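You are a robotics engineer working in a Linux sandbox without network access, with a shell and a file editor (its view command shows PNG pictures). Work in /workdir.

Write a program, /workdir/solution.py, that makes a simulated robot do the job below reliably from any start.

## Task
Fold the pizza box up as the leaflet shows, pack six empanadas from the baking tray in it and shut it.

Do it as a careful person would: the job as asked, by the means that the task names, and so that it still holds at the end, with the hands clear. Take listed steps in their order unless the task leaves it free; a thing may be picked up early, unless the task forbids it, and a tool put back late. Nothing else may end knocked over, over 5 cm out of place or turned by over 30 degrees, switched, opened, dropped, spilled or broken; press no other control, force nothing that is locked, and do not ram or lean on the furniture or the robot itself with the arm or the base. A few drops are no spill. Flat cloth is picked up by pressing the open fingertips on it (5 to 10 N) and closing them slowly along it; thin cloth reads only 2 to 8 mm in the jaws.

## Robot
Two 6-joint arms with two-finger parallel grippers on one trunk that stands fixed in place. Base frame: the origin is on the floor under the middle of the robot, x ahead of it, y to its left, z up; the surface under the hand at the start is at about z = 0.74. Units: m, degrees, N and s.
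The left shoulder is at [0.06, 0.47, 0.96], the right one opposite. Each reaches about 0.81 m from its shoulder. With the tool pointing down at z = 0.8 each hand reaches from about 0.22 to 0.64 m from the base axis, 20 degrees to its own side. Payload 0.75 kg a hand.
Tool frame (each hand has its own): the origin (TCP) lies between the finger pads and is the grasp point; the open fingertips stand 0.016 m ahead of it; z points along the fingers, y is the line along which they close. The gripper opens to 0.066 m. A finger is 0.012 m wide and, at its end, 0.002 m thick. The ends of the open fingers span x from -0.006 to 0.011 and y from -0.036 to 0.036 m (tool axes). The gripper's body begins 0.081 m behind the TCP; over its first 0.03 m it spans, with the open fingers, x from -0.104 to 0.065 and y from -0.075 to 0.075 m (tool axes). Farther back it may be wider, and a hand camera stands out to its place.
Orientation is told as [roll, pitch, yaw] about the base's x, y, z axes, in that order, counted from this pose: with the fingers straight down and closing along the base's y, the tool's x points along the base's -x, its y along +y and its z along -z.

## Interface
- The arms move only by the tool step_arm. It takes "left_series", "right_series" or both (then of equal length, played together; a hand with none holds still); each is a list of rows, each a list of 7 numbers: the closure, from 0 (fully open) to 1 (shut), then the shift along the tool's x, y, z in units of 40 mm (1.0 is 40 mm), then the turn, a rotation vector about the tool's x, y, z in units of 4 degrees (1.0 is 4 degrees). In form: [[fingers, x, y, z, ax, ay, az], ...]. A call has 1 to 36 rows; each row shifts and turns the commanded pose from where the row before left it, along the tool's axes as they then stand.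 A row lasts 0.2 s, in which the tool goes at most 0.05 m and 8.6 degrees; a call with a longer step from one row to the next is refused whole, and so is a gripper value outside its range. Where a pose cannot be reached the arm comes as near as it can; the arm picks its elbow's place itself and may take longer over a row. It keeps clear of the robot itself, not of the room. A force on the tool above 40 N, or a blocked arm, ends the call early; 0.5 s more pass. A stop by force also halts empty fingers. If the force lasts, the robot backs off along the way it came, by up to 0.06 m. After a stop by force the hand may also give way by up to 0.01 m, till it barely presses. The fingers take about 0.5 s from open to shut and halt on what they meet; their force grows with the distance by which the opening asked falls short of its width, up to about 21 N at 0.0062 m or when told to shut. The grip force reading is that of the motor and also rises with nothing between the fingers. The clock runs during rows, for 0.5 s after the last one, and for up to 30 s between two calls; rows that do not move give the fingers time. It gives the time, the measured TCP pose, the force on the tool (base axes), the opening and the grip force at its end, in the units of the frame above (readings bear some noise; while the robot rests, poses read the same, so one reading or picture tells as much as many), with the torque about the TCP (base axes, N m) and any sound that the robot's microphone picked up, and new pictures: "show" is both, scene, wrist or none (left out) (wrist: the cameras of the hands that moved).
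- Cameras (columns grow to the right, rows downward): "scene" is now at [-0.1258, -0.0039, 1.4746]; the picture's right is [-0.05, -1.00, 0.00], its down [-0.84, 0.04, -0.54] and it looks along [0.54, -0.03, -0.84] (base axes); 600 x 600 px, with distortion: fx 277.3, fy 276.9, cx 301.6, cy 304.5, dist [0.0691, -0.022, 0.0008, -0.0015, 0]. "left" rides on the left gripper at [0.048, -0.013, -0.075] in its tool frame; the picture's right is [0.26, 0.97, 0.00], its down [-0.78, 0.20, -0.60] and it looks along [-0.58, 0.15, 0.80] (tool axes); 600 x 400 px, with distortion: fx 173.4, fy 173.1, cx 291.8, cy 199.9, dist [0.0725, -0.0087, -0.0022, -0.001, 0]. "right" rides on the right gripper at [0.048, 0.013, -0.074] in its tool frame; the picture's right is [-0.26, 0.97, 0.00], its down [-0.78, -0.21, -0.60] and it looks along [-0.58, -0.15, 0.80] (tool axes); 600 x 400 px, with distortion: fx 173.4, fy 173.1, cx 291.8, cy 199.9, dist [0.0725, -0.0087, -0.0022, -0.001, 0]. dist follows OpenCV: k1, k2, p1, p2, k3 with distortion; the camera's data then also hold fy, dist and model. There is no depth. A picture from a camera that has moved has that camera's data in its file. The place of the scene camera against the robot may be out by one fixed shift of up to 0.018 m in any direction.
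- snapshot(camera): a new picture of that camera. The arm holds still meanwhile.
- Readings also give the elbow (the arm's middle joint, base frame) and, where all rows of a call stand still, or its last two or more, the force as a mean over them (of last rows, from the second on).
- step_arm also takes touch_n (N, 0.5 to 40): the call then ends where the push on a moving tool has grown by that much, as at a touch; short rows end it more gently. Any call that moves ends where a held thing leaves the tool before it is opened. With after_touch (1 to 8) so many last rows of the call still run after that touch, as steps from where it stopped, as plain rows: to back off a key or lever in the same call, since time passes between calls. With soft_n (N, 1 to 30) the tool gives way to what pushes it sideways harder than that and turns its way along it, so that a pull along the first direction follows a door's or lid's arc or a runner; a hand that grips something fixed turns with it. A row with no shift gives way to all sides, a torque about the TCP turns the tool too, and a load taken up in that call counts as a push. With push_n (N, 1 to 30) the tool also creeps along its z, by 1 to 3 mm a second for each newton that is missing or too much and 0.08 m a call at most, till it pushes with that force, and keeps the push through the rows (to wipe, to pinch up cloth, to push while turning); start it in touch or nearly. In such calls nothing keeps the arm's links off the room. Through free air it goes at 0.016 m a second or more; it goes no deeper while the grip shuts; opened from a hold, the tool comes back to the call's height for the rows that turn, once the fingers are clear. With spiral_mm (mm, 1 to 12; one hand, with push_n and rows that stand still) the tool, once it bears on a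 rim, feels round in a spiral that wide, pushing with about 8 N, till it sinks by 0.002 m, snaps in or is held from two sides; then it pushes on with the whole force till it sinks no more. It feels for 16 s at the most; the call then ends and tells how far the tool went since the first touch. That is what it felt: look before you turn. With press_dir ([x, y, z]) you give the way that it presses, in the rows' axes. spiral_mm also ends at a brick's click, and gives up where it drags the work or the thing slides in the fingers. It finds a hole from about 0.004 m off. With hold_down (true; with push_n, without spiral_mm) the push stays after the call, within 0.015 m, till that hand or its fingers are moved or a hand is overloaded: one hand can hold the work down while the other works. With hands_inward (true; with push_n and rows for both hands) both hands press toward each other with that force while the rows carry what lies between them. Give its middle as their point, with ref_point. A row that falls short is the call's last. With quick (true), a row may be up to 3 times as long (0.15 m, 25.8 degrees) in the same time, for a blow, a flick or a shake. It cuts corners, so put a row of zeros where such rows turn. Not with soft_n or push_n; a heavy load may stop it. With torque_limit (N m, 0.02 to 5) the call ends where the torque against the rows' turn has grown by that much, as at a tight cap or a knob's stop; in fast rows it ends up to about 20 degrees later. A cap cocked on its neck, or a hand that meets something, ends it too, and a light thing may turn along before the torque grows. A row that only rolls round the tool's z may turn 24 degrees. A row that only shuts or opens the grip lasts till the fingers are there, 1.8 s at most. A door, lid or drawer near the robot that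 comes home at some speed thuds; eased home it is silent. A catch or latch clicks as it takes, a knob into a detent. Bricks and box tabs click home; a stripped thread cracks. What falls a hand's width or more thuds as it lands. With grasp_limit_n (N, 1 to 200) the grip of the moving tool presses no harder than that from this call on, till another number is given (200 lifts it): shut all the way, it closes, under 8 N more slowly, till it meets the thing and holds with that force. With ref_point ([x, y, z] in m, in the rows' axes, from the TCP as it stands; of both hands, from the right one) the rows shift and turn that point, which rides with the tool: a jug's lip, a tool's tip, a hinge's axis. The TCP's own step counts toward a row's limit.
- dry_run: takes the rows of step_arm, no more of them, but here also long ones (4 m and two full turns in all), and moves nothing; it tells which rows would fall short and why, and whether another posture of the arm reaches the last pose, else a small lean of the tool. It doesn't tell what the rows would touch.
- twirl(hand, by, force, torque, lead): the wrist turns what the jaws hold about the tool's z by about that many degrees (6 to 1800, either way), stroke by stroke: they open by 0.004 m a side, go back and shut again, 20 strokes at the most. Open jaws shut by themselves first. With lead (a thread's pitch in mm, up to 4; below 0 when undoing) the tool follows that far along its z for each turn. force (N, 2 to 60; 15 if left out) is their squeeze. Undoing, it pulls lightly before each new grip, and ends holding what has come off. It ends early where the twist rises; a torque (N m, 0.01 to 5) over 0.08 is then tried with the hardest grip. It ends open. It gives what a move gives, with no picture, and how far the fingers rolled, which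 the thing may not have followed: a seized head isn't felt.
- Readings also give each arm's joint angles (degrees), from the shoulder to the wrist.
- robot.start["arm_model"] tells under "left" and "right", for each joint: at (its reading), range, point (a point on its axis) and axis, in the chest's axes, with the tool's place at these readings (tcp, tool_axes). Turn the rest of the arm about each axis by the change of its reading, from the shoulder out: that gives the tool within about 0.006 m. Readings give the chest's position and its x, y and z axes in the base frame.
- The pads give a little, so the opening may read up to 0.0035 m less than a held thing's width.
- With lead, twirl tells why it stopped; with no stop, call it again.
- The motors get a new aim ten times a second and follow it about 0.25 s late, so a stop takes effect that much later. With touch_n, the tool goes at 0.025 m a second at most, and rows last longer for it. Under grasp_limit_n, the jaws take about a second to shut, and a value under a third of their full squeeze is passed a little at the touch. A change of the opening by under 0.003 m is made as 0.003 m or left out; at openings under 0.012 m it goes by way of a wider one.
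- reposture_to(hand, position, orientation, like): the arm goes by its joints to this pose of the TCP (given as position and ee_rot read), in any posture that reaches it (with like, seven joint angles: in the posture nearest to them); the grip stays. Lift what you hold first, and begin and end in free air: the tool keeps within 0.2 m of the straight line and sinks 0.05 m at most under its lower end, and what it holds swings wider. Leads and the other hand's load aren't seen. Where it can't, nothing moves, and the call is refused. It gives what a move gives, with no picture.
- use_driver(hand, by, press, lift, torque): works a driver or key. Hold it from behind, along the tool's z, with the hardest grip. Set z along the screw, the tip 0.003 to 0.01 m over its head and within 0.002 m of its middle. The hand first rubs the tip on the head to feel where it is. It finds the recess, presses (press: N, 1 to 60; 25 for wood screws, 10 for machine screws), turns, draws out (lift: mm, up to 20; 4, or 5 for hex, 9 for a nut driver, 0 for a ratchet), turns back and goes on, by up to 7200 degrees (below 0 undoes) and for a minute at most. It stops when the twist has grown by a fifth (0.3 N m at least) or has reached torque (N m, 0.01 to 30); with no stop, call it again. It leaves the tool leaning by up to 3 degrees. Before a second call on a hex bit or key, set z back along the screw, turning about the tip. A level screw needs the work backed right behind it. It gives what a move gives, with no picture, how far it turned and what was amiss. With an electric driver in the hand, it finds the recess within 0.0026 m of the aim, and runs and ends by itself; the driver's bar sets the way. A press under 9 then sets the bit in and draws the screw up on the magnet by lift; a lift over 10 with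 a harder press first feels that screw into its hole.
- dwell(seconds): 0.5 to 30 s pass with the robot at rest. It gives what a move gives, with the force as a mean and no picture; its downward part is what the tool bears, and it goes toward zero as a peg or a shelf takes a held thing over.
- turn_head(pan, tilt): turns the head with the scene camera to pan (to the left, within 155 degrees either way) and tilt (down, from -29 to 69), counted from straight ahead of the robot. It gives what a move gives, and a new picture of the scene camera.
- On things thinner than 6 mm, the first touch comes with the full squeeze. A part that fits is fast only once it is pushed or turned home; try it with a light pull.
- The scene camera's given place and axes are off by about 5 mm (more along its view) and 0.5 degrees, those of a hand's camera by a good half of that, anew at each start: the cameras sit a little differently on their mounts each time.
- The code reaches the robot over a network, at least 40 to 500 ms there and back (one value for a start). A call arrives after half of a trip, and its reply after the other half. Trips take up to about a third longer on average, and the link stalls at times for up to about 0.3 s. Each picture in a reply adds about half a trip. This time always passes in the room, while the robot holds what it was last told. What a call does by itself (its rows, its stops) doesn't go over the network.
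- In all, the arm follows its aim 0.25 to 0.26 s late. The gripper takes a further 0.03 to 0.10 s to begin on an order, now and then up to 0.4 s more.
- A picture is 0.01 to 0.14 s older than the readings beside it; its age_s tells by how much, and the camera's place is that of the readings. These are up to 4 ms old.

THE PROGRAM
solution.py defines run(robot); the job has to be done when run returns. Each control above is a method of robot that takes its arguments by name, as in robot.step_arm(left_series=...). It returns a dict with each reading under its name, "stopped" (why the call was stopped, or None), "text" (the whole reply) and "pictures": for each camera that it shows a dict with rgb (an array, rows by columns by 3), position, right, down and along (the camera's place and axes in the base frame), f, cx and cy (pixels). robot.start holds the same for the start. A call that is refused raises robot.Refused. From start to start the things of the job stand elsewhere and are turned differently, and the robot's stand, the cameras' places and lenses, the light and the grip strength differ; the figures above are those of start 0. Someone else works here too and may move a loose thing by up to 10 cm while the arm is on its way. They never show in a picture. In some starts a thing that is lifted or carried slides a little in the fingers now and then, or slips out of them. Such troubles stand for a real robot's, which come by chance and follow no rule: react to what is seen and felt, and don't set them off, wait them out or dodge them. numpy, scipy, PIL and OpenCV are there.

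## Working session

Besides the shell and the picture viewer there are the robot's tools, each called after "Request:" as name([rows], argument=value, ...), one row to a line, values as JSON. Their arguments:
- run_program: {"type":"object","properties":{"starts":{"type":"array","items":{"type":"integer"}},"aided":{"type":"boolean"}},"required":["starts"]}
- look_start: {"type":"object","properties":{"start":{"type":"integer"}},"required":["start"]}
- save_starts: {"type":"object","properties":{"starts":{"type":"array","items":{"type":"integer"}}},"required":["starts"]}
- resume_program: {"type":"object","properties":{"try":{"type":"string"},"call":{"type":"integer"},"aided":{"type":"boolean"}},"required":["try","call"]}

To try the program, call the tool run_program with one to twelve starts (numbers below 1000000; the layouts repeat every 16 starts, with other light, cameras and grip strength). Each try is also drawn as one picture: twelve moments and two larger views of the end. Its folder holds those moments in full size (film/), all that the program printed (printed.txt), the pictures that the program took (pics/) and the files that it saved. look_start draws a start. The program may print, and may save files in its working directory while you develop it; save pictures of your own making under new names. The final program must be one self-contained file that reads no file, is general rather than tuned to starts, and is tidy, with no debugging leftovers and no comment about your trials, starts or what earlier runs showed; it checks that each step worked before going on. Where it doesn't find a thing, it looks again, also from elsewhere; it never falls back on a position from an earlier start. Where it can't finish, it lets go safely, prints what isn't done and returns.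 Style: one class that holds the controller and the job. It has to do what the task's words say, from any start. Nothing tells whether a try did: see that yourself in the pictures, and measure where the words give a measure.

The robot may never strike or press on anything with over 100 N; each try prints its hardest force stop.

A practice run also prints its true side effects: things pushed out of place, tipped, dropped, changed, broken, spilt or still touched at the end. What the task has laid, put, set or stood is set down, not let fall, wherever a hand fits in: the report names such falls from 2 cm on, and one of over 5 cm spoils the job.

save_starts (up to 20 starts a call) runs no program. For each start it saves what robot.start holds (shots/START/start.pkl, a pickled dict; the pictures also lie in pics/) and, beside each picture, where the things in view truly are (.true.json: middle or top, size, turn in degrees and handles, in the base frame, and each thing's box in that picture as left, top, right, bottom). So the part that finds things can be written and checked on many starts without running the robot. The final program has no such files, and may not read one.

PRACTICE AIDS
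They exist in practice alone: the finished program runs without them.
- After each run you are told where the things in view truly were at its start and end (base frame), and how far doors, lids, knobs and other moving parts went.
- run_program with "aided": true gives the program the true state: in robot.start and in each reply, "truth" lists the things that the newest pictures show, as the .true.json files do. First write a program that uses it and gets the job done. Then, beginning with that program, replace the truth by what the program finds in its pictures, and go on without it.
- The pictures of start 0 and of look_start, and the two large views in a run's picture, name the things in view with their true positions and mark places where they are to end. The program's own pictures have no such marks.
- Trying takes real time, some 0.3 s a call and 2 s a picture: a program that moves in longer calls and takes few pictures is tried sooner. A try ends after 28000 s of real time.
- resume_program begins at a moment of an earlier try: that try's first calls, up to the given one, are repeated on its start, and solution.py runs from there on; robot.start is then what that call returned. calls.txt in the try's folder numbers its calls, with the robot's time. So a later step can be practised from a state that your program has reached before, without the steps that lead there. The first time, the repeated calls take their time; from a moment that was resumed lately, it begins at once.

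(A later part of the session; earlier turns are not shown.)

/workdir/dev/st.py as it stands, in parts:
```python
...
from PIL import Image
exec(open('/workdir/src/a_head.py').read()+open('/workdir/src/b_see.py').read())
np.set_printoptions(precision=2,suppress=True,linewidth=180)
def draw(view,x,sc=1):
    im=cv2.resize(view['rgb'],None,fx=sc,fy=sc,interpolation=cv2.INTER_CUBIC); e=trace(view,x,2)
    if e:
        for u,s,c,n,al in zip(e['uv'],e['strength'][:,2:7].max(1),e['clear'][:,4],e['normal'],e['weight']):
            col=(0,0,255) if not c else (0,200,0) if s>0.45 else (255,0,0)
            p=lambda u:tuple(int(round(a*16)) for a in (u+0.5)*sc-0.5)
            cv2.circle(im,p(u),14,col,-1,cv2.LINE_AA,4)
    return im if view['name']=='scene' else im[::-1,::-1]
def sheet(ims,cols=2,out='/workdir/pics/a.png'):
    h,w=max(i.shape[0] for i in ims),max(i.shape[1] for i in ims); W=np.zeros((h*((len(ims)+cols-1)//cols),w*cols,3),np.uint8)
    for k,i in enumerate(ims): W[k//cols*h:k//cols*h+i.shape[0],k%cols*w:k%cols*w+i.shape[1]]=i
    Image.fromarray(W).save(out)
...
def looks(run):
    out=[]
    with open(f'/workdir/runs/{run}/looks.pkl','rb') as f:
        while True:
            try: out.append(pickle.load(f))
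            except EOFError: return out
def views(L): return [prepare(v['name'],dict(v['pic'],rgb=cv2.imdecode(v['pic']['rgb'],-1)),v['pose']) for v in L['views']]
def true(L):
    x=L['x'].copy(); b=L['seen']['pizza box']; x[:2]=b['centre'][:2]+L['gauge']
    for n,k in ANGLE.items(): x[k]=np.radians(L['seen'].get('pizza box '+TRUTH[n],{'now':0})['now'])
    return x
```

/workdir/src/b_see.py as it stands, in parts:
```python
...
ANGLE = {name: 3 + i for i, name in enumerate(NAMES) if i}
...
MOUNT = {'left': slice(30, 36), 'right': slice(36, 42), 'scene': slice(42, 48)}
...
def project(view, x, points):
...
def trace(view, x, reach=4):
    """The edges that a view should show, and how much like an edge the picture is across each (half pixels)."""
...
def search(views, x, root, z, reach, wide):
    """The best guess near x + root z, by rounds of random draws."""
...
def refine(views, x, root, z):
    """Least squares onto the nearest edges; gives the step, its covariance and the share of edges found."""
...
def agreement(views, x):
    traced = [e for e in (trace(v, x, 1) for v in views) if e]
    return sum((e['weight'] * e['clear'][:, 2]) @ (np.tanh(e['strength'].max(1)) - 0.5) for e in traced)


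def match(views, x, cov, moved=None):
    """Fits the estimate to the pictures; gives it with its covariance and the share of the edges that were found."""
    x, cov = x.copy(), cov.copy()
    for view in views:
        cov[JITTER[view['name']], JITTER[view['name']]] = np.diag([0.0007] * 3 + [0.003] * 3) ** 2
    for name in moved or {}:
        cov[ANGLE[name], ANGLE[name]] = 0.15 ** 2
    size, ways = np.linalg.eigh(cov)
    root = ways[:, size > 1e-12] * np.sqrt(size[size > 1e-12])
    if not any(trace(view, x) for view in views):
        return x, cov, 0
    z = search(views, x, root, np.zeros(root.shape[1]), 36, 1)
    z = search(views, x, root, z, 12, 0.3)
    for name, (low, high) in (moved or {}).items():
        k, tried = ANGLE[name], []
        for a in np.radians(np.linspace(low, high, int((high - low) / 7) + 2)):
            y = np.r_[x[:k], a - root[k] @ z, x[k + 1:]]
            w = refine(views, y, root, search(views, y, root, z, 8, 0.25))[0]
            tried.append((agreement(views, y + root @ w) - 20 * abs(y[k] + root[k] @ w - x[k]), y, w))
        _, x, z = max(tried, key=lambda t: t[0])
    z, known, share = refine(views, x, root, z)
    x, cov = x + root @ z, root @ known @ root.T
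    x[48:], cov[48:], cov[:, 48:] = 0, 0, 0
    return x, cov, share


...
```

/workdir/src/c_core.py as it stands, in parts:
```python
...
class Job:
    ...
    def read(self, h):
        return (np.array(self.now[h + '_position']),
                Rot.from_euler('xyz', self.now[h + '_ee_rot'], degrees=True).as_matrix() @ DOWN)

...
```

```bash
cd /workdir; cat dev/fold.py; ls runs | tail -30; cat last.sh; cat runs/073_start5/log.txt | cut -c1-330 | head -50
```

```text
from scipy.optimize import brentq
def bear(s,h,P,R,side,w,F,jaws=None,**k):
    t=tip(side,w)
    for _ in range(2):
        ok=s.go(h,at(P,R,t),jaws=jaws,load=(Z*s.push+s.H,t),**k)
        if ok or 'left the tool' not in s.now['stopped']: break
    s.push=np.clip(s.push+0.4*(F-s.force(h)[2]),0.4*F,1.25*F)
    P[2]=s.point(h,t)[2]
    return ok
def edge(L,d,th,al):
    th,al=np.radians([th,al]); u=d+L*np.cos(th)+0.0015*np.sin(th); v=-0.0015+L*np.sin(th)-0.0015*np.cos(th)
    return u*np.cos(al)+v*np.sin(al),-u*np.sin(al)+v*np.cos(al)
def gap(L,d,th,al):
    if th<=al+90: return edge(L,d,th,al)[0]
    th,al=np.radians([th,al]); return ((d*np.sin(th)+0.0015*np.cos(th))+0.0015)/np.sin(th-al)
def away(s,h,P,side):
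    w=s.width(h); R=s.aim[h][1]; s.H=Z*0; P=s.point(h,tip(side,w))
    s.go(h,at(P+Z*0.003,R,tip(side,w)),rows=3); s.go(h,at(P+Z*0.010,R,tip(side,WIDE)),jaws=[WIDE],step=0.004,rows=3)
def over(s,h,pose,z=0.86,jaws=None):
    p,R=s.aim[h]; z=max(z,pose[0][2])
    s.go(h,(np.r_[p[:2],max(z,p[2])],R),(np.r_[pose[0][:2],z],pose[1]),jaws=jaws,step=0.04,turn=8); s.go(h,pose)
def lift(s,h,K,n,L,side,name,F=26,H=3,pre=0.0095,amax=45):
    c,B=s.box(); n=B@np.array(n,float); K=c+B@np.array(K,float); ax=np.cross(n,Z); s.H=n*0
    RR=lambda a: rot(ax,a)@tool(-Z,-n*side)
    w=WIDE; I,O=tip(side,w),tip(-side,w); E=K+n*(L+0.004); log=[]
    over(s,h,at(E+Z*0.014,RR(2),O),jaws=w); s.settle(h,tries=2)
    P=E-n*w; s.go(h,at(P+Z*0.002,RR(2),I),load=(Z*3,I),step=0.004); zi=s.point(h,I)[2]
    s.go(h,at(E+Z*0.008,RR(-7),O))
    s.go(h,at(E-Z*0.001,RR(-7),O),load=(Z*3,O),step=0.004); zo=s.point(h,O)[2]
    lev=-np.degrees((zi-zo)/w); E[2]=zo; E=E-n*0.007
    s.go(h,at(E,RR(-7),O),load=(Z*2,O),step=0.003)
    P=E-n*w; P[2]=zi
    s.go(h,at(P,RR(lev-0.3),I),load=(Z*10,I*[1,0.3,1]),turn=1.5)
    P=s.point(h,I); s.push=F-5
    bear(s,h,P,RR(lev),side,w,F,rows=2); w=s.width(h); s.H=n*H
    bear(s,h,P,RR(lev+0.2),side,w-0.001,F,jaws=w-pre-0.001,rows=3); log.append('%.1f/%.0f'%(s.width(h)*1000,s.now[h+'_grip_force']))
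    d=s.width(h)-L; last=s.width(h); P+=n*(w-0.001-last)
    for a in (2,5,9,13,18,24,31,38,45):
        if a>amax: break
        al=np.radians(a); wg=d*np.cos(al)+np.sqrt(L*L-(d*np.sin(al))**2)
        w=s.width(h)+wg-last; last=wg
        bear(s,h,P,RR(lev+a),side,w,F,jaws=w-np.interp(a,[13,24],[pre,0.007]),turn=2); log.append('%d:%.1f/%.0f/%.0f'%(a,s.width(h)*1000,s.now[h+'_grip_force'],s.force(h)[2]))
        if s.now[h+'_grip_force']<3 or s.width(h)<L-0.002: break
        P+=n*max(0,w-s.width(h))
    away(s,h,P,side)
    s.go(h,at(P+Z*0.08,RR(0),tip(side,WIDE))); s.snap(h,'scene'); print(name,'lev%.1f'%lev,' '.join(log[-4:]),'-> %.1f'%s.ang(name),np.round(s.box()[0][:2]*1000))
def bend(s,h,K,n,L,side,name,top):
    th=th0=s.ang(name); F=np.interp(th0,[10,40],[24,16]); H=np.interp(th0,[10,40],[3,1])
    c,B=s.box(); n=B@np.array(n,float); K=c+B@np.array(K,float); ax=np.cross(n,Z); log=[]
    RR=lambda a: rot(ax,a)@tool(-Z,-n*side)
    a0=np.interp(th0,[5,20],[-2,0]); d=min(L*0.92,WIDE-0.004-edge(L,0,th0,0)[0]); w=min(WIDE,edge(L,d,th0,0)[0]+0.007); I=tip(side,w)
    P=K-n*d; s.H=n*0
    over(s,h,at(P+Z*max(0.012,L*np.sin(np.radians(th0))+0.008),RR(a0),I),jaws=w); s.settle(h,tries=2)
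    s.go(h,at(P+Z*0.008,RR(a0),I),at(P+Z*0.002,RR(a0),I),load=(Z*5,I),step=0.006)
    P=s.point(h,I); s.push=F-4; bear(s,h,P,RR(a0),side,w,F,rows=2)
    d=(K-P)@n; log.append('d%.0f'%(d*1000))
    wg,up=edge(L,d,th0,a0); s.H=n*H
    pre=lambda dl: np.interp(dl,[10,20,35,60],[0.008,0.0065,0.004,0.002])
    bear(s,h,P,RR(a0),side,wg,F,jaws=[wg-pre(th0)],rows=3)
    def note(a,th,wg):
        s.snap(h) if s.verbose else 0
        log.append('%d:%.0f[%.0f] %.0f/%.0f/%.0f'%(a,th,s.ang(name),(s.width(h)-wg)*1000,s.now[h+'_grip_force'],s.force(h)[2]))
    for a in (6,15,25,35,45):
        th=min(top,brentq(lambda t:edge(L,d,t,a)[1]-up,a-5,a+90) if edge(L,d,a+90,a)[1]>up else a+90)
        wg=gap(L,d,th,a)
        bear(s,h,P,RR(a),side,wg,F,jaws=[wg-pre(th-a)],turn=2.5); note(a,th,wg)
    if th-45>45:
        s.H=n*0
        while th<top and edge(L,d,min(top,th+12),45)[0]>0.002:
            th=min(top,th+12); wg=gap(L,d,th,45)
            bear(s,h,P,RR(45),side,wg,F,jaws=[max(0,wg-0.003)],rows=3); note(45,th,wg)
    away(s,h,P,side)
    s.go(h,at(P+Z*0.02,RR(20),tip(side,WIDE)),at(P+Z*0.08,RR(0),tip(side,WIDE))); s.snap(h,'scene'); print(name,' '.join(log),'-> %.1f'%s.ang(name),np.round(s.box()[0][:2]*1000))
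def drag(s,h,spot,goal,R):
    c,B=s.box(); P=c+B@np.array(spot,float); t=tip(); v=np.r_[np.array(goal)-c[:2],0]
    over(s,h,at(P+Z*0.015,R),jaws=0.03); s.settle(h,tries=1)
    s.go(h,at(P+Z*0.002,R),load=(Z*10,t),step=0.005); P=s.point(h,t)
    s.go(h,at(P+v,R),load=(Z*10+unit(v)*3,t),step=0.008)
    s.go(h,at(P+v+Z*0.004,R),at(P+v+Z*0.08,R)); s.snap(h,'scene'); print('drag',np.round(c[:2]*1000),'->',np.round(s.box()[0][:2]*1000),s.seen['pizza box']['yaw'])
def crease(s,h,K,n,L,side,name,want,home):
    for k in range(8):
        s.snap(h,'scene')
        if s.ang(name)>want-3: break
        if np.linalg.norm(s.box()[0][:2]-home)>0.012: drag(s,h,[0,-0.06 if K[1]>-0.15 else -0.25,0],home,s.aim[h][1])
        if s.ang(name)<4: lift(s,h,K,n,L,side,name)
        else: bend(s,h,K,n,L,side,name,min(149,12+want/0.62))
053_start0
054_start0
055_start0
056_start0
057_start0
058_start0
059_start0
060_start0
061_start0
062_start0
063_start0
064_start0
065_start0
066_start0
067_start0
068_start0
069_start0
070_start0
071_start0
071_start12
071_start18
071_start3
071_start5
071_start7
072_start12
072_start5
072_start7
073_start12
073_start5
073_start7
#!/bin/bash
cat $(ls -d /workdir/runs/* | tail -1)/printed.txt
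survey [ 7.3 -0.9] [ 0.9 -0.1 -0.3 -2.6 -0.9  0.3] [ 0.2 -0.1  0.2 -0.7 -2.3 -3.3] [ 2.2 -0.  -7.6] [-7.1  2.5  4.3] [ 11.8   3.9 -15.8] 0.9
== survey t=91.7
L0 t97 r0.73 (438 -102 -0.1) e(1 -1 -0) 
    d12 2:-0/19/27,15/1 5:-4/10/23,12/2 9:-4/12/24,14/3 13:-4/12/25,14/4 18:-9/0/24,12/5 [1.2 [4. 1.]]
L1 t118 r0.78 (444 -101 -0.5) e(1 -0 -0) s-=0[1]
    d12 >>['FORCE'] 2:-6/0/-0,-4/4 [3.1 [4. 0.]]
L2 t133 r0.75 (450 -102 -0.8) e(0 -1 0) s-=2[3]
    d11 2:-0/19/29,15/2 5:-4/9/28,13/2 9:-4/12/27,14/2 13:-4/11/29,14/3 18:-5/10/30,14/4 24:-5/8/28,15/5 31:-5/5/28,14/6 38:-6/8/29,15/7 45:-6/5/28,15/9 [57.6 [6. 1.]] >>['slip']
L3 t162 r0.71 (461 -100 -1.0) e(2 0 -0) s-=26[26]
    86:-5/0/20,8/4 [86.9 [-3. -0.]]
L4 t184 r0.72 (475 -101 -1.3) e(1 -1 -0) s-=42[43]
    drag r tip (-2 -68 3) err (-2 -3 1) F (-6 -4 28) w49.1/50 g0
    dragged r tip (-50 -82 3) err (14 -3 0) F (12 5 9) w49.4/50 g0
L5 t198 r0.70 (417 -115 -0.4) e(1 -1 1) 
    149:-4/6/19,8/11 [135.9 [-2.  1.]]
L6 t224 r0.67 (436 -112 0.0) e(4 0 0) s-=71[76]
    >>['slip'] 149:-2/6/9,-2/3 [140.6 [3. 1.]]
L7 t250 r0.72 (468 -112 -0.6) e(-0 -2 0) s-=77[81]
L8 t252 r0.68 (471 -110 -0.7) e(2 -0 0) s-=78[81]
    80:-4/0/24,5/-0 100:-1/0/23,6/-0 115:-3/0/21,10/5 130:-3/0/24,13/7 145:-3/2/24,16/9 160:2/10/25,14/10 [144.0 [-0.  1.]]
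L9 t275 r0.53 (492 -108 -1.6) e(8 -2 -1) s-=65[84] fe-=0[-4] be-=0[-4]
    drag r tip (-1 -68 3) err (-1 -4 1) F (-9 -5 27) w49.1/50 g0
    dragged r tip (-65 -78 3) err (14 -6 0) F (12 5 9) w49.1/50 g0
L10 t290 r0.47* (414 -115 -0.8) e(4 -0 -1) s-=66[83] fe-=0[-4] be-=0[-4]
    149:-2/7/22,10/8 [144.9 [-7.  0.]] >>['slip']
L11 t314 r0.67 (427 -114 -0.6) e(-1 -2 0) s-=81[85] fe-=0[-8] be-=0[-8]
    84:-5/0/22,5/0 100:-2/0/22,6/0 115:-3/0/23,8/4 130:-3/0/23,10/8 145:-2/0/25,12/9 160:0/8/21,11/11 166:2/9/20,-1/9 [148.4 [3. 3.]] >>['slip']
L12 t338 r0.62 (452 -111 -0.9) e(-1 -2 0) s-=83[87] fe-=0[-11] be-=0[-11]
    85:-4/0/22,6/0 100:-3/0/22,2/0 115:-3/0/23,11/4 130:-3/0/23,11/6 145:-3/0/23,13/7 160:0/6/24,13/10 172:1/8/23,-0/8 [150.4 [3. 3.]]
L13 t364 r0.63 (471 -107 -1.6) e(-0 -1 0) s-=84[89] fe-=0[-16] be-=0[-16]
    87:-5/0/21,6/0 100:-3/0/22,10/5 115:-3/0/23,12/7 130:-3/0/22,11/9 145:-3/0/23,16/10 160:-7/9/26,15/13 174:1/7/23,0/8 [151.4 [4. 2.]]
L14 t388 r0.62 (481 -104 -2.4) e(0 -1 -0) s-=85[90] fe-=0[-18] be-=0[-18]
    drag r tip (-2 -63 3) err (-2 -1 1) F (-2 -2 30) w48.6/50 g0
    dragged r tip (-53 -75 3) err (15 -4 0) F (11 5 10) w49.1/50 g0
L15 t402 r0.62 (419 -116 -0.7) e(0 -2 0) s-=85[89] fe-=0[-18] be-=0[-18]
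    88:-4/0/25,5/-0 100:-4/0/23,4/4 115:-3/0/24,10/7 130:-4/0/23,12/10 145:-3/0/24,14/11 160:-1/4/23,16/12 174:1/9/26,2/10 [153.6 [-0.  2.]]
L16 t427 r0.60 (424 -114 -0.8) e(-0 -2 0) s-=87[91] fe-=0[-23] be-=0[-23]
L17 t432 r0.69 (425 -112 -0.9) e(0 -0 0) s-=86[91] fe-=0[-23] be-=0[-23]
    drag r tip (-4 -72 3) err (-4 -2 1) F (-7 -4 28) w49.4/50 g0
    dragged r tip (-14 -74 3) err (13 -4 0) F (10 5 9) w49.4/50 g0
L18 t446 r0.72 (405 -116 -0.4) e(-0 0 -0) s-=86[91] fe-=0[-23] be-=0[-23]
    d13 2:-0/19/21,20/-2 5:-4/9/23,21/-0 9:-4/9/24,20/-1 13:-4/8/25,21/-1 18:-9/0/23,19/0 [2.4 [-13.  -2.]]
L19 t466 r0.64 (389 -118 -0.5) e(0 -0 0) s+=3[2] s-=86[91] fe-=0[-23] be-=0[-23]
    d14 2:-0/19/24,19/-0 5:-4/9/25,19/1 9:-4/13/25,21/2 13:-4/11/25,22/2 18:-4/10/28,19/1 24:-4/10/26,21/1 31:-4/7/25,19/2 38:-5/7/24,18/0 45:-6/8/33,13/-1 [55.9 [-19.  -3.]] >>['slip']
L20 t495 r0.60 (356 -120 -0.5) e(-1 2 -0) s+=27[26] s-=85[91] fe-=0[-23] be-=0[-23]
L21 t496 r0.54 (357 -122 -0.5) e(-1 0 -0) s+=29[26] s-=84[90] fe-=0[-23] be-=0[-23]
    >>['slip'] 140:-4/0/21,6/5 [128.7 [-4. -1.]]
L22 t526 r0.59* (342 -123 -0.6) e(-1 -1 0) s+=69[70] s-=84[90] fe-=0[-23] be-=0[-23]
    149:-1/7/12,9/4 [145.4 [2. 1.]]
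L23 t551 r0.64 (324 -124 -0.2) e(-1 -0 -0) s+=76[83] s-=84[90] fe+=0[-6] fe-=0[-23] be+=0[-7] be-=0[-23]
```

```bash
cd /workdir; ls runs/057_start0 runs/073_start5; for r in 039 040 041 050 051 052 053 054 055 056 057 058 059 060 061 062 063 064 065 066 067 068 069 070; do f=runs/${r}_start0/solution.py; [ -f $f ] && { echo "--- $r"; awk '/^def run/{p=1} p' $f | cut -c1-260; }; done | head -150
```

```text
runs/057_start0:
calls.txt
film
film.png
pics
printed.txt
solution.py

runs/073_start5:
calls.txt
film
film.png
log.txt
looks.pkl
pics
printed.txt
solution.py
states.json
--- 039
def run(robot):
    s=Dev(robot); h='right'; s.verbose=False
    s.reposture(h,[0.38,-0.2,0.87],rot(Z,90)@DOWN)
    s.reposture('left',[0.33,0.2,0.92],DOWN)
    s.show('start',h,1,['right','scene'])
    clamp(s,'right',-1)
    ear(s,'left',-1,1,'right front ear')
    unclamp(s,'right'); clamp(s,'right',1)
    ear(s,'left',1,1,'left front ear')
    unclamp(s,'right'); s.show('ears',h,1,['right','left','scene'])
    hold(s,'right',[-0.02,-0.06,0],F=17,least=25)
    chain(s,'left')
    if s.ang('front wall')>20: roll(s,'left')
--- 040
def run(robot):
    s=Dev(robot); h='left'; s.verbose=False
    s.reposture('right',[0.38,-0.3,0.9],DOWN)
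    s.reposture('left',[0.33,0.1,0.9],DOWN)
    s.show('start',h,1,['left','scene'])
    for k in range(3):
        lift(s,h,[-0.06,0.1635,0],Y,0.0513+0.0036,-1,'wall top',amax=31); s.show('lifted',h,1,[h])
        if s.ang('wall top')+s.ang('inner wall')>8: break
    p,R=s.aim[h]; s.go(h,(p+Y*0.06+Z*0.03,R))
    hold(s,'right',[-0.02,-0.03,0],F=15,least=30)
    chain(s,'left')
    if s.ang('front wall')>20: roll(s,'left')
--- 041
def run(robot):
    s=Dev(robot); h='left'; s.verbose=False
    s.jaws[h]=0.002
    s.show('start',h,1,['left','scene'])
    p,R=s.aim[h]; t=tip()
    for F in (10,18,25,32):
        s.go(h,(p-Z*0.002,R),load=(Z*F,t),rows=3); s.show('down%d'%F,h,0,[h])
    for w in (0.009,0.0115,0.014,0.03):
        s.grip(h,w); s.show('w',h,0,[h])
--- 050
def run(robot):
    s=Dev(robot); h='left'; s.verbose=False
    s.jaws['right']=0.03
    s.reposture(h,s.pose(h)[0]+[0,0.02,0.02],s.pose(h)[1])
    roll(s,'left')
--- 051
def run(robot):
    s=Dev(robot); h='left'; s.verbose=False
    s.jaws['right']=0.03
    s.reposture(h,s.pose(h)[0]+[0,0.02,0.02],s.pose(h)[1])
    s.load['right']=(Z*15,tip()); roll(s,'left')
--- 052
def run(robot):
    s=Dev(robot); h='left'; s.verbose=False
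    s.jaws['right']=0.03
    s.reposture(h,s.pose(h)[0]+[0,0.02,0.02],s.pose(h)[1])
    s.load['right']=(Z*15,tip()); roll(s,'left')
--- 053
def run(robot):
    s=Dev(robot); h='left'; s.verbose=False
    s.jaws[h]=0.002; s.jaws['right']=0.03
    s.show('start',h,1,['left','scene'])
    p,R=s.aim[h]; t=tip()
    s.go(h,(p-Z*0.003,R),load=(Z*22,t),rows=3); s.show('down',h,0,[h])
    s.go(h,(p-Z*0.003,R),load=(Z*14,t),rows=3); s.show('down',h,0,[h])
    for w in (0.005,0.007,0.008,0.009,0.010,0.011,0.012,0.014,0.018):
        s.go(h,(p-Z*0.003,R),jaws=[w],load=(Z*14,t),rows=5); s.show('w',h,0,[h])
    s.grip(h,0.03); rise(s,h); s.show('done',h,0,[h,'scene'])
--- 054
def run(robot):
    s=Dev(robot); h='left'; s.verbose=False
    s.reposture('right',[0.38,-0.3,0.9],DOWN)
    s.reposture(h,[0.36,0.02,0.88],DOWN)
    seat(s,h)
--- 055
def run(robot):
    s=Dev(robot); h='right'; s.verbose=False
    s.reposture('right',[0.38,-0.3,0.9],DOWN)
    s.reposture('left',[0.36,0.05,0.88],DOWN)
    s.show('start',h,0,['left','right','scene'])
    hold(s,'left',[0,0.05,0],F=15,least=30)
    ear(s,h,1,-1,'left back ear',162)
    ear(s,h,-1,-1,'right back ear',162)
    park(s,'left')
    home=np.array([0.40,-0.11])
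    crease(s,h,[0,-0.372,0],-Y,0.042,1,'lid flap',85,home)
    crease(s,h,[-0.101,-0.27,0],-X,0.042,-1,'right lid wing',76,home)
    crease(s,h,[0.101,-0.27,0],X,0.042,1,'left lid wing',76,home)
    s.show('end',h,0,[h,'scene'])
--- 056
def run(robot):
    s=Dev(robot); h='right'; s.verbose=False
    s.reposture('right',[0.38,-0.4,0.88],DOWN)
    s.reposture('left',[0.33,0.25,0.92],DOWN)
    s.show('start',h,0,['left','right','scene'])
    home=np.array([0.39,-0.11])
    crease(s,h,[0,-0.372,0],-Y,0.042,1,'lid flap',85,home)
    crease(s,h,[-0.101,-0.27,0],-X,0.042,-1,'right lid wing',76,home)
    crease(s,h,[0.101,-0.27,0],X,0.042,1,'left lid wing',76,home)
    s.show('end',h,0,[h,'scene'])
--- 057
def run(robot):
    s=Dev(robot); h='right'; s.verbose=False
    s.reposture('right',[0.38,-0.36,0.88],DOWN)
    s.show('start',h,0,['left','right','scene'])
    s.go(h,(np.array([0.42,-0.36,0.86]),tool(-Z,-X)))
    home=np.array([0.39,-0.09])
    crease(s,h,[0.101,-0.235,0],X,0.042,1,'left lid wing',76,home)
    s.show('end',h,0,[h,'scene'])
--- 058
def run(robot):
    s=Dev(robot); h='right'; s.verbose=False
    s.reposture('right',[0.38,-0.40,0.88],DOWN)
    s.reposture('left',[0.38,0.10,0.90],DOWN)
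    s.show('start',h,0,['left','right','scene'])
    hold(s,'left',[0,0.05,0],15,30)
    hoist(s,h,60)
--- 059
def run(robot):
    s=Dev(robot); h='right'; s.verbose=False
    s.reposture('right',[0.38,-0.40,0.88],DOWN)
    s.reposture('left',[0.38,0.10,0.90],DOWN)
    s.show('start',h,0,['left','right','scene'])
    hold(s,'left',[0,0.05,0],15,30)
    hoist(s,h,75)
    shut(s,h,[45,90,110])
    rise(s,'left',0.84); c,B=s.box(); P=c+B@np.array([0,0.121,0.02]); R=tool(-Z*0.866-B@Y*0.5,B@X)
    s.go('left',at(P+B@Y*0.01+Z*0.08,R),at(P+B@Y*0.01,R),at(P,R)); s.show('stop','left',0,['left'])
    shut(s,h,[125,135,145,155,165,170,175,180],first=False)
    rise(s,h); s.show('end',h,0,['left',h,'scene'])
--- 060
def run(robot):
    s=Dev(robot); h='right'; s.verbose=False
    s.reposture('right',[0.38,-0.40,0.88],DOWN)
    s.reposture('left',[0.38,0.10,0.90],DOWN)
    shift(s,'left',[0.36,-0.04])
    hold(s,'left',[0,0.05,0],15,35)
    hoist(s,h,75)
    shut(s,h,[120])
    shut(s,h,[100,80,60],first=False); s.go(h,(np.array([0.36,-0.45,0.98]),s.aim[h][1]))
    rise(s,'left',0.88); s.go('left',(np.array([0.33,0.45,0.95]),DOWN),step=0.04,turn=8)
    s.show('up',h,0,[h,'left','scene'])
    food=sorted(s.food,key=lambda e:e['centre'][0])
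    for e,spot in zip(food,[(x,y,0) for y in (-0.045,0.04) for x in (0.06,0,-0.06)]):
        carry(s,'left',e,spot,33 if spot[1]<0 else 15)
    s.show('end','left',0,['left','scene'])
--- 061
def run(robot):
    s=Dev(robot); h='right'; s.verbose=False
    s.reposture('right',[0.38,-0.40,0.88],DOWN)
    s.reposture('left',[0.38,0.10,0.90],DOWN)
    shift(s,'left',[0.36,-0.04])
```

```bash
cd /workdir; for r in 062 063 064 065 066; do f=runs/${r}_start0/solution.py; [ -f $f ] && { echo "--- $r"; awk '/^def run/{p=1} p' $f | cut -c1-260; }; done; echo; cut -c1-230 runs/040_start0/printed.txt | head -50;  cut -c1-230 runs/053_start0/printed.txt | head -20
```

```text
--- 062
def run(robot):
    s=Dev(robot); h='right'; s.verbose=False
    s.reposture('right',[0.38,-0.52,0.98],DOWN)
    s.reposture('left',[0.36,0.16,0.90],DOWN)
    s.show('start',h,0,['left','right','scene'])
    c,B=s.box(); P=c+B@np.array([0,0.121,0.02]); R=tool(-Z*0.866-B@Y*0.5,B@X)
    s.go('left',at(P+B@Y*0.01+Z*0.08,R),at(P+B@Y*0.01,R),at(P,R),jaws=0.05); s.show('stop','left',0,['left'])
    shut(s,h,[90,115,125,130,135,140,150,160,165,170,175,180])
    rise(s,h); s.show('end',h,0,['left',h,'scene'])
--- 063
def run(robot):
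    s=Dev(robot); h='right'; s.verbose=False
    s.reposture('right',[0.38,-0.36,0.88],tool(-Z,-X))
    s.reposture('left',[0.38,0.10,0.90],DOWN)
    shift(s,'left',[0.385,-0.07]); rise(s,'left',0.9)
    flatten(s,h,[0.101,-0.25,0],X,0.042,1,'left lid wing')
    flatten(s,h,[-0.101,-0.27,0],-X,0.042,-1,'right lid wing')
    shift(s,'left',[0.36,-0.04])
    hold(s,'left',[0,0.04,0],15,25)
    s.go(h,(np.array([0.38,-0.36,0.88]),DOWN))
    unbend(s,h,35)
--- 064
def run(robot):
    s=Dev(robot); h='right'; s.verbose=False
    s.reposture('right',[0.38,-0.40,0.88],DOWN)
    s.reposture('left',[0.38,0.03,0.88],DOWN)
    s.snap('left','scene')
    hold(s,'left',[0,0.04,0],15,25)
    hoist(s,h); s.go(h,(np.array([0.36,-0.50,0.98]),DOWN))
    rise(s,'left',0.88); s.go('left',(np.array([0.33,0.45,0.95]),DOWN),step=0.04,turn=8)
    s.show('up',h,0,[h,'left','scene'])
    food=sorted(s.food,key=lambda e:e['centre'][0])
    sh=s.show; s.show=lambda tag,h,side=0,cam=(): s.snap(*cam)
    for e,spot in zip(food,[(x,y,0) for y in (-0.045,0.035) for x in (0.052,0,-0.052)]):
        carry(s,'left',e,spot,30 if spot[1]<0 else 12)
    sh('end','left',0,['left','scene'])
--- 065
def run(robot):
    s=Dev(robot); h='right'; s.verbose=False
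    s.reposture('right',[0.38,-0.40,0.88],DOWN)
    s.reposture('left',[0.38,0.03,0.88],DOWN)
    s.snap('left','scene')
    hold(s,'left',[0,0.04,0],15,25)
    hoist(s,h); s.go(h,(np.array([0.36,-0.50,0.98]),DOWN))
    rise(s,'left',0.88); s.go('left',(np.array([0.33,0.45,0.95]),DOWN),step=0.04,turn=8)
    s.show('up',h,0,[h,'left','scene'])
    food=sorted(s.food,key=lambda e:e['centre'][0])
    sh=s.show; s.show=lambda tag,h,side=0,cam=(): s.snap(*cam)
    for e,spot in zip(food,[(x,y,0) for y in (-0.045,0.035) for x in (0.052,0,-0.052)]):
        carry(s,'left',e,spot,30 if spot[1]<0 else 12)
    sh('end','left',0,['left','scene'])
--- 066
def run(robot):
    s=Dev(robot); h='right'; s.verbose=False
    s.reposture('right',[0.38,-0.40,0.88],DOWN)
    s.reposture('left',[0.38,0.03,0.88],DOWN)
    s.snap('left','scene')
    hold(s,'left',[0,0.04,0],15,25)
    hoist(s,h); s.go(h,(np.array([0.36,-0.50,0.98]),DOWN))
    rise(s,'left',0.88); s.go('left',(np.array([0.33,0.45,0.95]),DOWN),step=0.04,turn=8)
    s.show('up',h,0,[h,'left','scene'])
    food=sorted(s.food,key=lambda e:e['centre'][0])
    sh=s.show; s.show=lambda tag,h,side=0,cam=(): s.snap(*cam)
    for e,spot in zip(food,[(x,y,0) for y in (-0.045,0.035) for x in (0.052,0,-0.052)]):
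        carry(s,'left',e,spot,30 if spot[1]<0 else 12)
    sh('end','left',0,['left','scene'])

start l tip(328.4 102.8 869.3) err (-0 0 -0) F (8 -8 -3) w0.0/0 g15 Rfrontear=83.8 Rbackear=-13.0 Lbackear=-11.0 (380 -99) -179.0 
  >> ['stopped in row 3 (left hand): the held thing left the tool; the commanded pose is now the measured one']
wall top lev-2.4 13:56.8/15/25 18:56.4/14/25 24:53.4/13/25 31:52.6/19/25 -> -1.0 [ 381. -106.]
lifted l tip(318.8 128.6 833.1) err (2 -3 9) F (6 -9 -3) w65.9/66 g0 innerwall=5.0 walltop=-1.0 Lfrontear=83.5 (381 -106) -179.0 
  >> ['stopped in row 2 (left hand): the force on the tool passed its limit at 40 N (the readings are from after the ']
wall top lev-2.3 13:62.7/14/25 18:62.0/14/27 24:56.6/7/25 31:49.7/1/-2 -> 0.2 [ 381. -112.]
lifted l tip(320.7 115.3 833.0) err (2 -4 9) F (6 -9 -2) w66.0/66 g0 innerwall=7.1 walltop=0.2 (381 -112) -179.0 
wall top lev-2.5 5:61.4/20/26 9:58.6/15/24 13:55.5/14/26 18:52.3/10/26 -> 0.8 [ 382. -116.]
lifted l tip(320.1 116.3 823.3) err (1 0 0) F (6 -9 -3) w65.9/66 g0 innerwall=8.0 (382 -116) -179.0 
hold r tip(372.0 -150.7 739.1) err (3 -2 -3) F (0 4 14) w30.2/30 g0 
down l tip(356.8 106.9 742.4) err (-1 0 2) F (-5 9 14) w65.7/66 g0 
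under l tip(364.8 91.1 742.3) err (6 4 -0) F (-6 12 10) w65.9/66 g0 Rside=88.0 Lside=86.1 (382 -116) -179.0 
arc8 l tip(363.4 80.7 751.7) err (5 1 0) F (-1 3 -8) w66.0/66 g0 innerwall=10.8 walltop=3.8 frontwall=6.6 (382 -116) -179.0 
arc18 l tip(361.7 77.2 767.7) err (3 0 2) F (-0 2 -8) w66.0/66 g0 innerwall=13.4 walltop=6.4 frontwall=12.9 (382 -116) -179.0 
arc30 l tip(361.3 70.7 783.7) err (3 1 1) F (1 1 -8) w66.0/66 g1 innerwall=14.4 walltop=7.4 frontwall=22.1 (382 -117) -179.0 
arc45 l tip(361.1 57.3 801.9) err (2 0 1) F (-1 3 -8) w66.0/66 g0 frontwall=36.2 (382 -117) -179.0 
arc60 l tip(361.6 39.7 817.5) err (2 0 3) F (-8 12 1) w66.0/66 g0 Rfrontear=84.7 frontwall=50.8 Rside=86.8 (382 -117) -179.0 
arc75 l tip(362.4 18.3 826.4) err (3 -1 2) F (-7 13 2) w66.0/66 g0 Rfrontear=86.5 frontwall=66.1 Lfrontear=85.8 Lside=84.6 (382 -117) -179.0 
arc90 l tip(362.9 -3.1 830.3) err (3 0 3) F (-8 13 -0) w66.0/66 g0 Rfrontear=88.4 frontwall=80.7 Lfrontear=88.2 (382 -117) -179.0 
back l tip(363.2 36.7 862.8) err (4 -0 1) F (8 -10 -3) w65.9/66 g0 innerwall=8.3 Rfrontear=83.8 walltop=1.1 frontwall=39.5 Lfrontear=83.8 (382 -117) -179.0 
up l tip(362.7 -0.8 828.8) err (3 1 -1) F (-8 11 1) w65.5/66 g0 innerwall=10.9 Rfrontear=88.6 walltop=4.0 frontwall=83.0 Lfrontear=88.4 Rside=85.1 Lside=83.5 (382 -117) -179.0 
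top120 l tip(360.6 -26.5 828.7) err (0 -1 1) F (-6 13 1) w65.1/66 g0 innerwall=19.8 Rfrontear=99.9 walltop=13.2 frontwall=91.1 Lfrontear=97.1 (382 -117) -179.0 
top150 l tip(361.0 -42.8 813.9) err (0 -1 1) F (-7 13 4) w65.5/66 g0 innerwall=22.3 Rfrontear=105.8 walltop=39.3 Lfrontear=101.8 (382 -117) -179.0 
top180 l tip(361.2 -48.7 796.3) err (0 -1 4) F (-8 12 8) w65.5/66 g0 innerwall=31.5 Rfrontear=104.7 walltop=57.3 (382 -117) -179.0 
in190 l tip(361.2 -48.8 790.8) err (0 -1 5) F (-9 15 9) w44.2/44 g0 Rfrontear=96.8 walltop=64.8 Lfrontear=96.8 Lside=85.4 (382 -117) -179.0 
in205 l tip(361.5 -48.9 787.3) err (1 -2 11) F (-11 17 12) w43.6/41 g5 innerwall=40.1 walltop=63.7 (382 -117) -179.0 
in220 l tip(363.0 -43.2 774.6) err (2 -2 6) F (-9 15 7) w37.3/36 g7 innerwall=56.1 Rfrontear=94.0 walltop=68.6 Lfrontear=94.0 Rside=87.0 Lside=87.0 (382 -117) -179.0 
in235 l tip(363.0 -36.4 772.0) err (2 -2 10) F (-11 19 10) w30.3/29 g6 innerwall=66.3 (382 -117) -179.0 
in250 l tip(363.2 -28.6 768.9) err (3 -2 12) F (-11 19 12) w22.4/21 g7 innerwall=80.6 Rfrontear=92.5 walltop=70.7 Lfrontear=92.5 (382 -117) -179.0 
in262 l tip(363.8 -22.5 767.1) err (3 -2 12) F (8 -11 4) w15.9/13 g7 innerwall=93.7 Rside=88.0 Lside=88.0 (383 -118) -179.0 
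in270 l tip(363.6 -19.2 766.5) err (3 -3 12) F (6 -10 1) w12.6/9 g13 innerwall=100.5 Rfrontear=91.3 Lfrontear=91.3 (383 -118) -179.0 
shut l tip(363.7 -15.4 766.2) err (3 -1 12) F (-9 13 0) w8.5/2 g22 innerwall=111.1 Rfrontear=89.7 walltop=68.9 frontwall=90.1 Lfrontear=89.7 (383 -118) -179.0 
done l tip(360.6 -26.5 867.7) err (0 -2 4) F (0 -1 -5) w30.4/30 g0 innerwall=60.6 Rfrontear=85.9 walltop=40.6 frontwall=52.0 Lfrontear=84.5 Lside=86.3 (383 -118) -179.0 
start l tip(361.5 -6.3 749.8) err (0 0 0) F (9 -14 -8) w8.5/2 g21 frontwall=89.9 innerwall=109.0 walltop=71.1 Rfrontear=89.6 Rside=89.9 Lfrontear=89.6 Lside=89.7 backwall=1.5 Rbackear=-12.8 (385 -118) -179.0 1
down l tip(359.9 -7.3 744.3) err (-2 3 -3) F (6 -10 12) w8.5/2 g21 innerwall=106.0 walltop=74.3 backwall=0.0 (383 -115) -179.0 
down l tip(359.5 -7.0 744.2) err (-2 4 -3) F (-6 8 -0) w8.5/2 g21  (383 -114) -179.0 
w l tip(359.3 -6.7 744.5) err (-2 4 -2) F (-6 8 0) w8.6/5 g13  (383 -114) -179.0 
w l tip(360.3 -6.7 744.5) err (-1 4 -2) F (-2 2 0) w8.8/7 g7  (384 -114) -179.0 
w l tip(360.4 -6.7 744.6) err (-1 4 -2) F (-2 3 -0) w9.1/8 g5  (384 -114) -179.0 
w l tip(360.5 -6.8 744.8) err (-1 4 -2) F (-2 3 0) w9.7/9 g2 innerwall=103.0 walltop=76.7 (384 -114) -179.0 
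w l tip(360.5 -6.8 744.9) err (-1 4 -2) F (-1 3 -1) w9.7/10 g2  (384 -114) -179.0 
w l tip(360.8 -7.0 745.0) err (-1 4 -2) F (-3 4 1) w10.8/11 g0 innerwall=101.8 (384 -114) -179.0 
w l tip(360.6 -7.1 744.9) err (-1 3 -2) F (-2 3 0) w10.8/12 g0  (384 -114) -179.0 
w l tip(360.7 -7.2 744.9) err (-1 3 -2) F (-2 4 1) w13.8/14 g0  (384 -114) -179.0 
w l tip(360.8 -7.3 745.0) err (-1 3 -2) F (-3 3 1) w16.8/18 g0  (384 -114) -179.0 
done l tip(365.1 -14.9 890.9) err (3 -4 27) F (1 -1 -5) w29.8/30 g0  (384 -114) -179.0 
```

View /workdir/runs/070_start0/film.png

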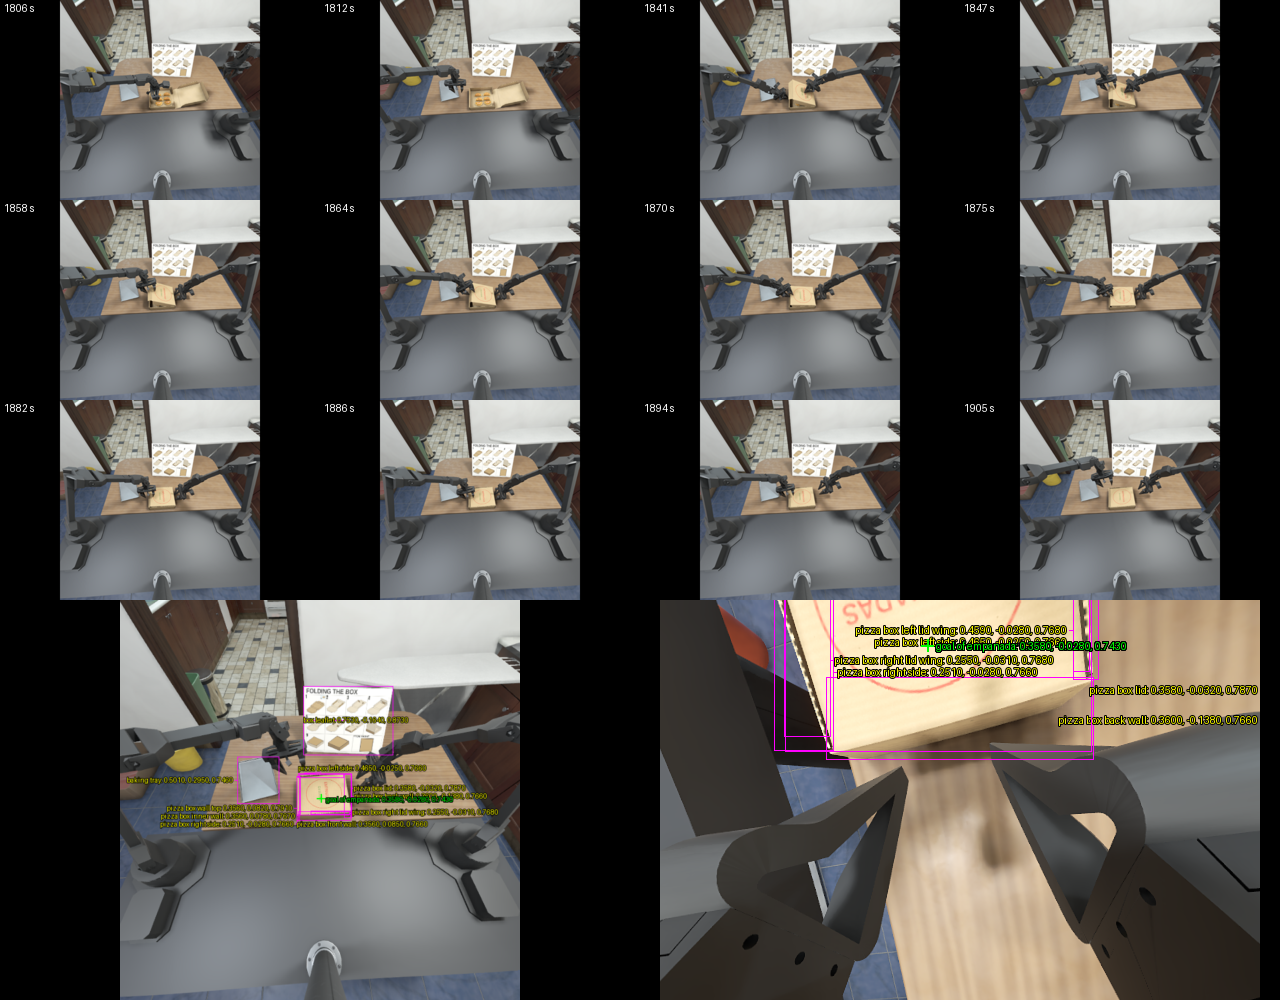

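```bash
cd /workdir/dev; cat > t6.py <<'E'
from st import *
for run in sys.argv[1:]:
    LL=looks(run); L=LL[0]; x=true(L); x[2]=L['x'][2]; V=views(L)
    sp=np.zeros(66); sp[MOUNT['scene']]=[0.008]*3+[0.007]*3
    y=x
    for k in range(2): y,_,sh=match(V[:1],y,np.diag(sp**2))
    print(run,'share',round(sh,2),(x[42:48]*1000).round(1),(y[42:48]*1000).round(1))
    for refit in (0,1):
        out=[]
        for i,L in enumerate(LL):
            xt=true(L)
            if not L['moved'] or xt[4:18].min()<-0.15: continue
            x0=L['x0'].copy(); n=list(L['moved'])[0]; k=ANGLE[n]; x0[4:18]=np.maximum(xt[4:18],0); x0[k]=L['x0'][k]
            if refit: x0[42:48]=y[42:48]
            spread=np.r_[0.012,0.012,0.04,0,np.where(x0[4:18]>0.1,0.03,0),np.zeros(48)]
            x,_,sh=match(views(L),x0,np.diag(spread**2),L['moved']); out.append('%d:%.0f%+.0f(%.0f,%.0f)'%(i,np.degrees(xt[k]),np.degrees(x[k]-xt[k]),*(x[:2]-xt[:2])*1000))
        print(refit,' '.join(out))
E
python3 t6.py 073_start5 073_start12 073_start7 072_start12
```

```text
073_start5 share 0.66 [ 11.8   3.9 -15.8   3.1   3.4  10.3] [ 12.6  -1.9 -28.4   4.6  -2.9  10.8]
0 1:1+0(1,-1) 2:3-1(0,-1) 3:26-1(2,-1) 4:43-1(1,-1) 6:76-1(4,0) 7:81-1(-0,-2) 8:81-1(2,-0) 9:84-13(11,-2) 11:85-14(11,-3)
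1 1:1+2(1,-1) 2:3+0(0,-1) 3:26-1(2,0) 4:43-1(1,-0) 6:76-1(4,1) 7:81-1(-0,-1) 8:81-1(2,0) 9:84-13(11,-0) 11:85-1(-1,-1)
073_start12 share 0.75 [ -5.9   2.7 -11.2   4.8  -4.8   8.2] [ -9.3  -0.  -16.5   7.5 -11.8   9.9]
0 2:2+0(1,-1) 3:4+0(0,-2) 4:4-0(1,-1) 5:29-1(2,-1) 6:48-1(0,-0) 7:77-6(4,-3) 9:82+0(-2,-3) 10:85-0(-1,-2) 11:85-4(3,-1)
1 2:2+1(1,-1) 3:4-0(0,-2) 4:4-0(1,-1) 5:29-2(2,-1) 6:48-2(1,0) 7:77-6(4,-2) 9:82-0(-1,-2) 10:85-1(-0,-1) 11:85-4(3,0)
073_start7 share 0.67 [-4.1  3.3 -6.9  6.6 -1.5 -2.4] [ -6.4   2.  -10.    9.1  -5.7  -3.4]
0 2:0+1(0,-0) 3:24+2(0,1) 4:40+3(-0,0) 5:77-1(3,2)
1 2:0+1(0,-0) 3:24+2(0,1) 4:40+3(-0,0) 5:77-0(3,2)
072_start12 share 0.68 [ -5.8   2.3 -11.1   4.1  -4.5   9.5] [ -9.4  -0.6 -16.2   6.8 -11.2  11.8]
0 2:4+1(0,-2) 3:5+0(1,-1) 5:24-1(1,-1) 6:38+1(2,-2) 8:72+4(-5,-5) 10:76-0(-1,-2) 11:76+7(-7,-4) 13:81-0(-2,-2) 15:83-1(-1,-2)
1 2:4-1(0,-1) 3:5-0(1,-1) 5:24-3(1,-1) 6:38+1(2,-1) 8:72+4(-5,-4) 10:76-0(-1,-2) 11:76+4(-5,-3) 13:81-1(-1,-1) 15:83-1(-1,-1)
```

```bash
cd /workdir/dev; cat > t7.py <<'E'
from st import *
L=looks(sys.argv[1])[int(sys.argv[2])]; V=views(L); xt=true(L); x=L['x']
print('agree est',[agreement([v],x) for v in V],'true',[agreement([v],xt) for v in V])
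ims=[]
for y in (x,xt):
    c=project(V[0],y,np.array([[y[0],y[1]-0.06,0.74]]))[0].astype(int)*3
    ims+=[draw(V[0],y,3)[c[1]-200:c[1]+200,c[0]-300:c[0]+300]]+[draw(v,y) for v in V[1:2]]
sheet(ims)
E
python3 t7.py 073_start5 9
```

```text
agree est [np.float64(28.855733311468825), np.float64(42.08701250831108)] true [np.float64(35.55917848784245), np.float64(43.36509563196908)]
```

View /workdir/pics/a.png

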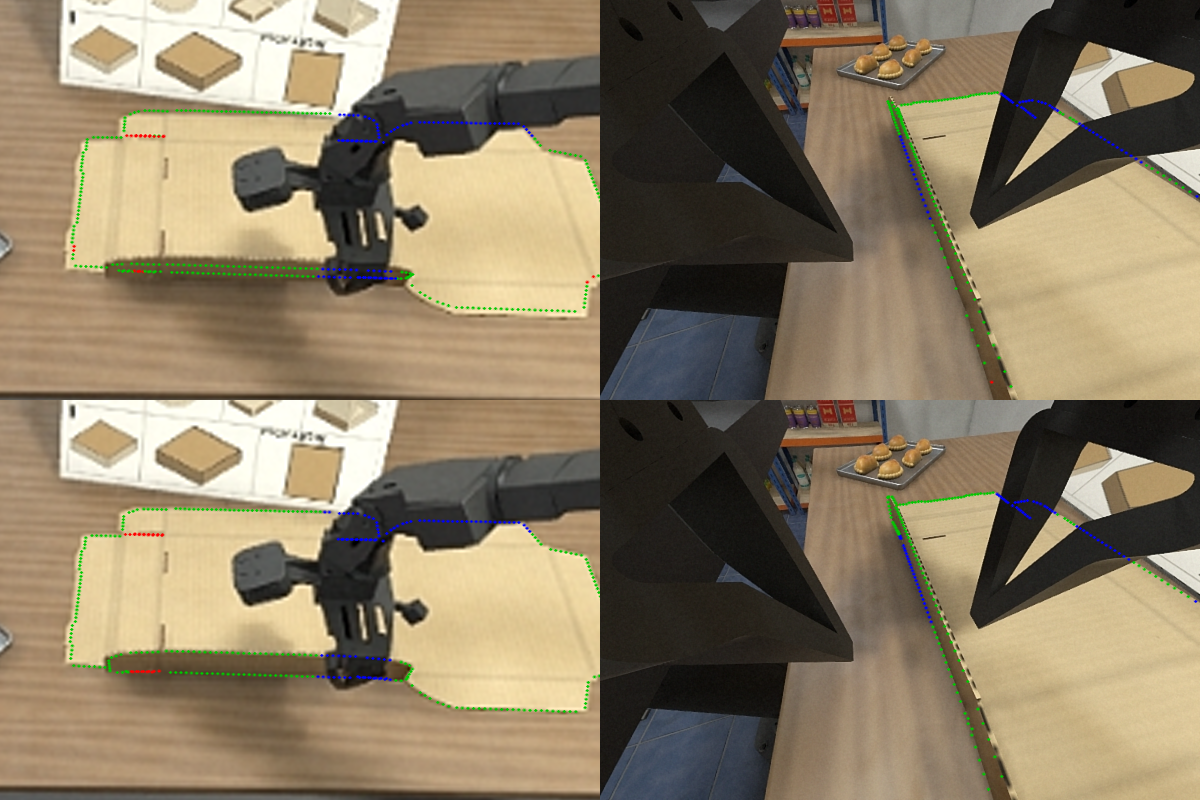

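```bash
cd /workdir; python3 - <<'E'
import re
p='src/b_see.py'; s=open(p).read()
old=s[s.index("    for name in moved or {}:\n        cov[ANGLE"):s.index("    z, known, share = refine(views, x, root, z)\n    x, cov = x")]
new='''    for name in moved or {}:
        cov[ANGLE[name], ANGLE[name]] = 0.07 ** 2
    size, ways = np.linalg.eigh(cov)
    root = ways[:, size > 1e-12] * np.sqrt(size[size > 1e-12])
    if not any(trace(view, x) for view in views):
        return x, cov, 0
    z = search(views, x, root, search(views, x, root, np.zeros(root.shape[1]), 36, 1), 12, 0.3)
    for name, (low, high) in (moved or {}).items():
        k, tried = ANGLE[name], []
        for a in np.radians(np.linspace(low, high, int((high - low) / 8) + 2)):
            y = np.r_[x[:k], a - root[k] @ z, x[k + 1:]]
            w = refine(views, y, root, search(views, y, root, z, 12, 0.6))[0]
            tried.append((agreement(views, y + root @ w) - 20 * abs(y[k] + root[k] @ w - x[k]), y, w))
        _, x, z = max(tried, key=lambda t: t[0])
'''
s=s.replace(old,new); open(p,'w').write(s)
E
cd dev; sed -i 's/for refit in (0,1)/for refit in (1,)/; s/\[0.008\]\*3+\[0.007\]\*3/[0.012]*3+[0.01]*3/' t6.py; time python3 t6.py 073_start5 073_start12 073_start7 072_start12 072_start5 072_start7
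```

```text
073_start5 share 0.71 [ 11.8   3.9 -15.8   3.1   3.4  10.3] [ 10.1  -2.4 -30.5   4.8  -6.8  11.6]
1 1:1-0(1,-0) 2:3-1(0,-1) 3:26-2(2,0) 4:43-1(1,-0) 6:76-1(4,1) 7:81-1(-0,-1) 8:81-1(2,0) 9:84+1(-2,-1) 11:85-1(-1,-1)
073_start12 share 0.78 [ -5.9   2.7 -11.2   4.8  -4.8   8.2] [-10.6  -0.7 -17.6   8.  -14.   10.5]
1 2:2-1(1,-1) 3:4-1(0,-2) 4:4-1(1,-1) 5:29-2(2,-1) 6:48-2(1,0) 7:77-2(1,-1) 9:82-0(-1,-2) 10:85-0(-2,-2) 11:85-4(3,0)
073_start7 share 0.63 [-4.1  3.3 -6.9  6.6 -1.5 -2.4] [ -8.4   0.7 -11.1   9.8  -8.1  -2.1]
1 2:0+0(0,-0) 3:24+2(1,1) 4:40+3(-0,0) 5:77-3(3,2)
072_start12 share 0.74 [ -5.8   2.3 -11.1   4.1  -4.5   9.5] [-10.3  -1.1 -17.2   7.4 -13.2  12.1]
1 2:4-2(0,-1) 3:5+0(1,-1) 5:24+0(0,-1) 6:38+1(1,-1) 8:72+4(-5,-4) 10:76-1(-1,-1) 11:76+6(-7,-3) 13:81-0(-2,-1) 15:83-0(-1,-2)
072_start5 share 0.7 [ 11.8   4.  -14.7   3.4   3.9  10.5] [ 10.   -2.7 -30.6   5.1  -7.1  11.8]
1 3:-0-0(1,-1) 5:1-0(0,-0) 7:21+1(1,1) 9:35+3(-0,-1) 11:70+3(1,0) 13:71+6(-2,-2) 14:71-1(1,-0) 16:76+6(-3,-1) 17:76+4(-3,-2)
072_start7 share 0.63 [-4.1  3.2 -7.   6.5 -1.5 -2.4] [ -8.3   0.7 -11.3   9.7  -8.2  -2.3]
1 
real	0m32.687s
user	1m4.098s
sys	0m0.195s
```

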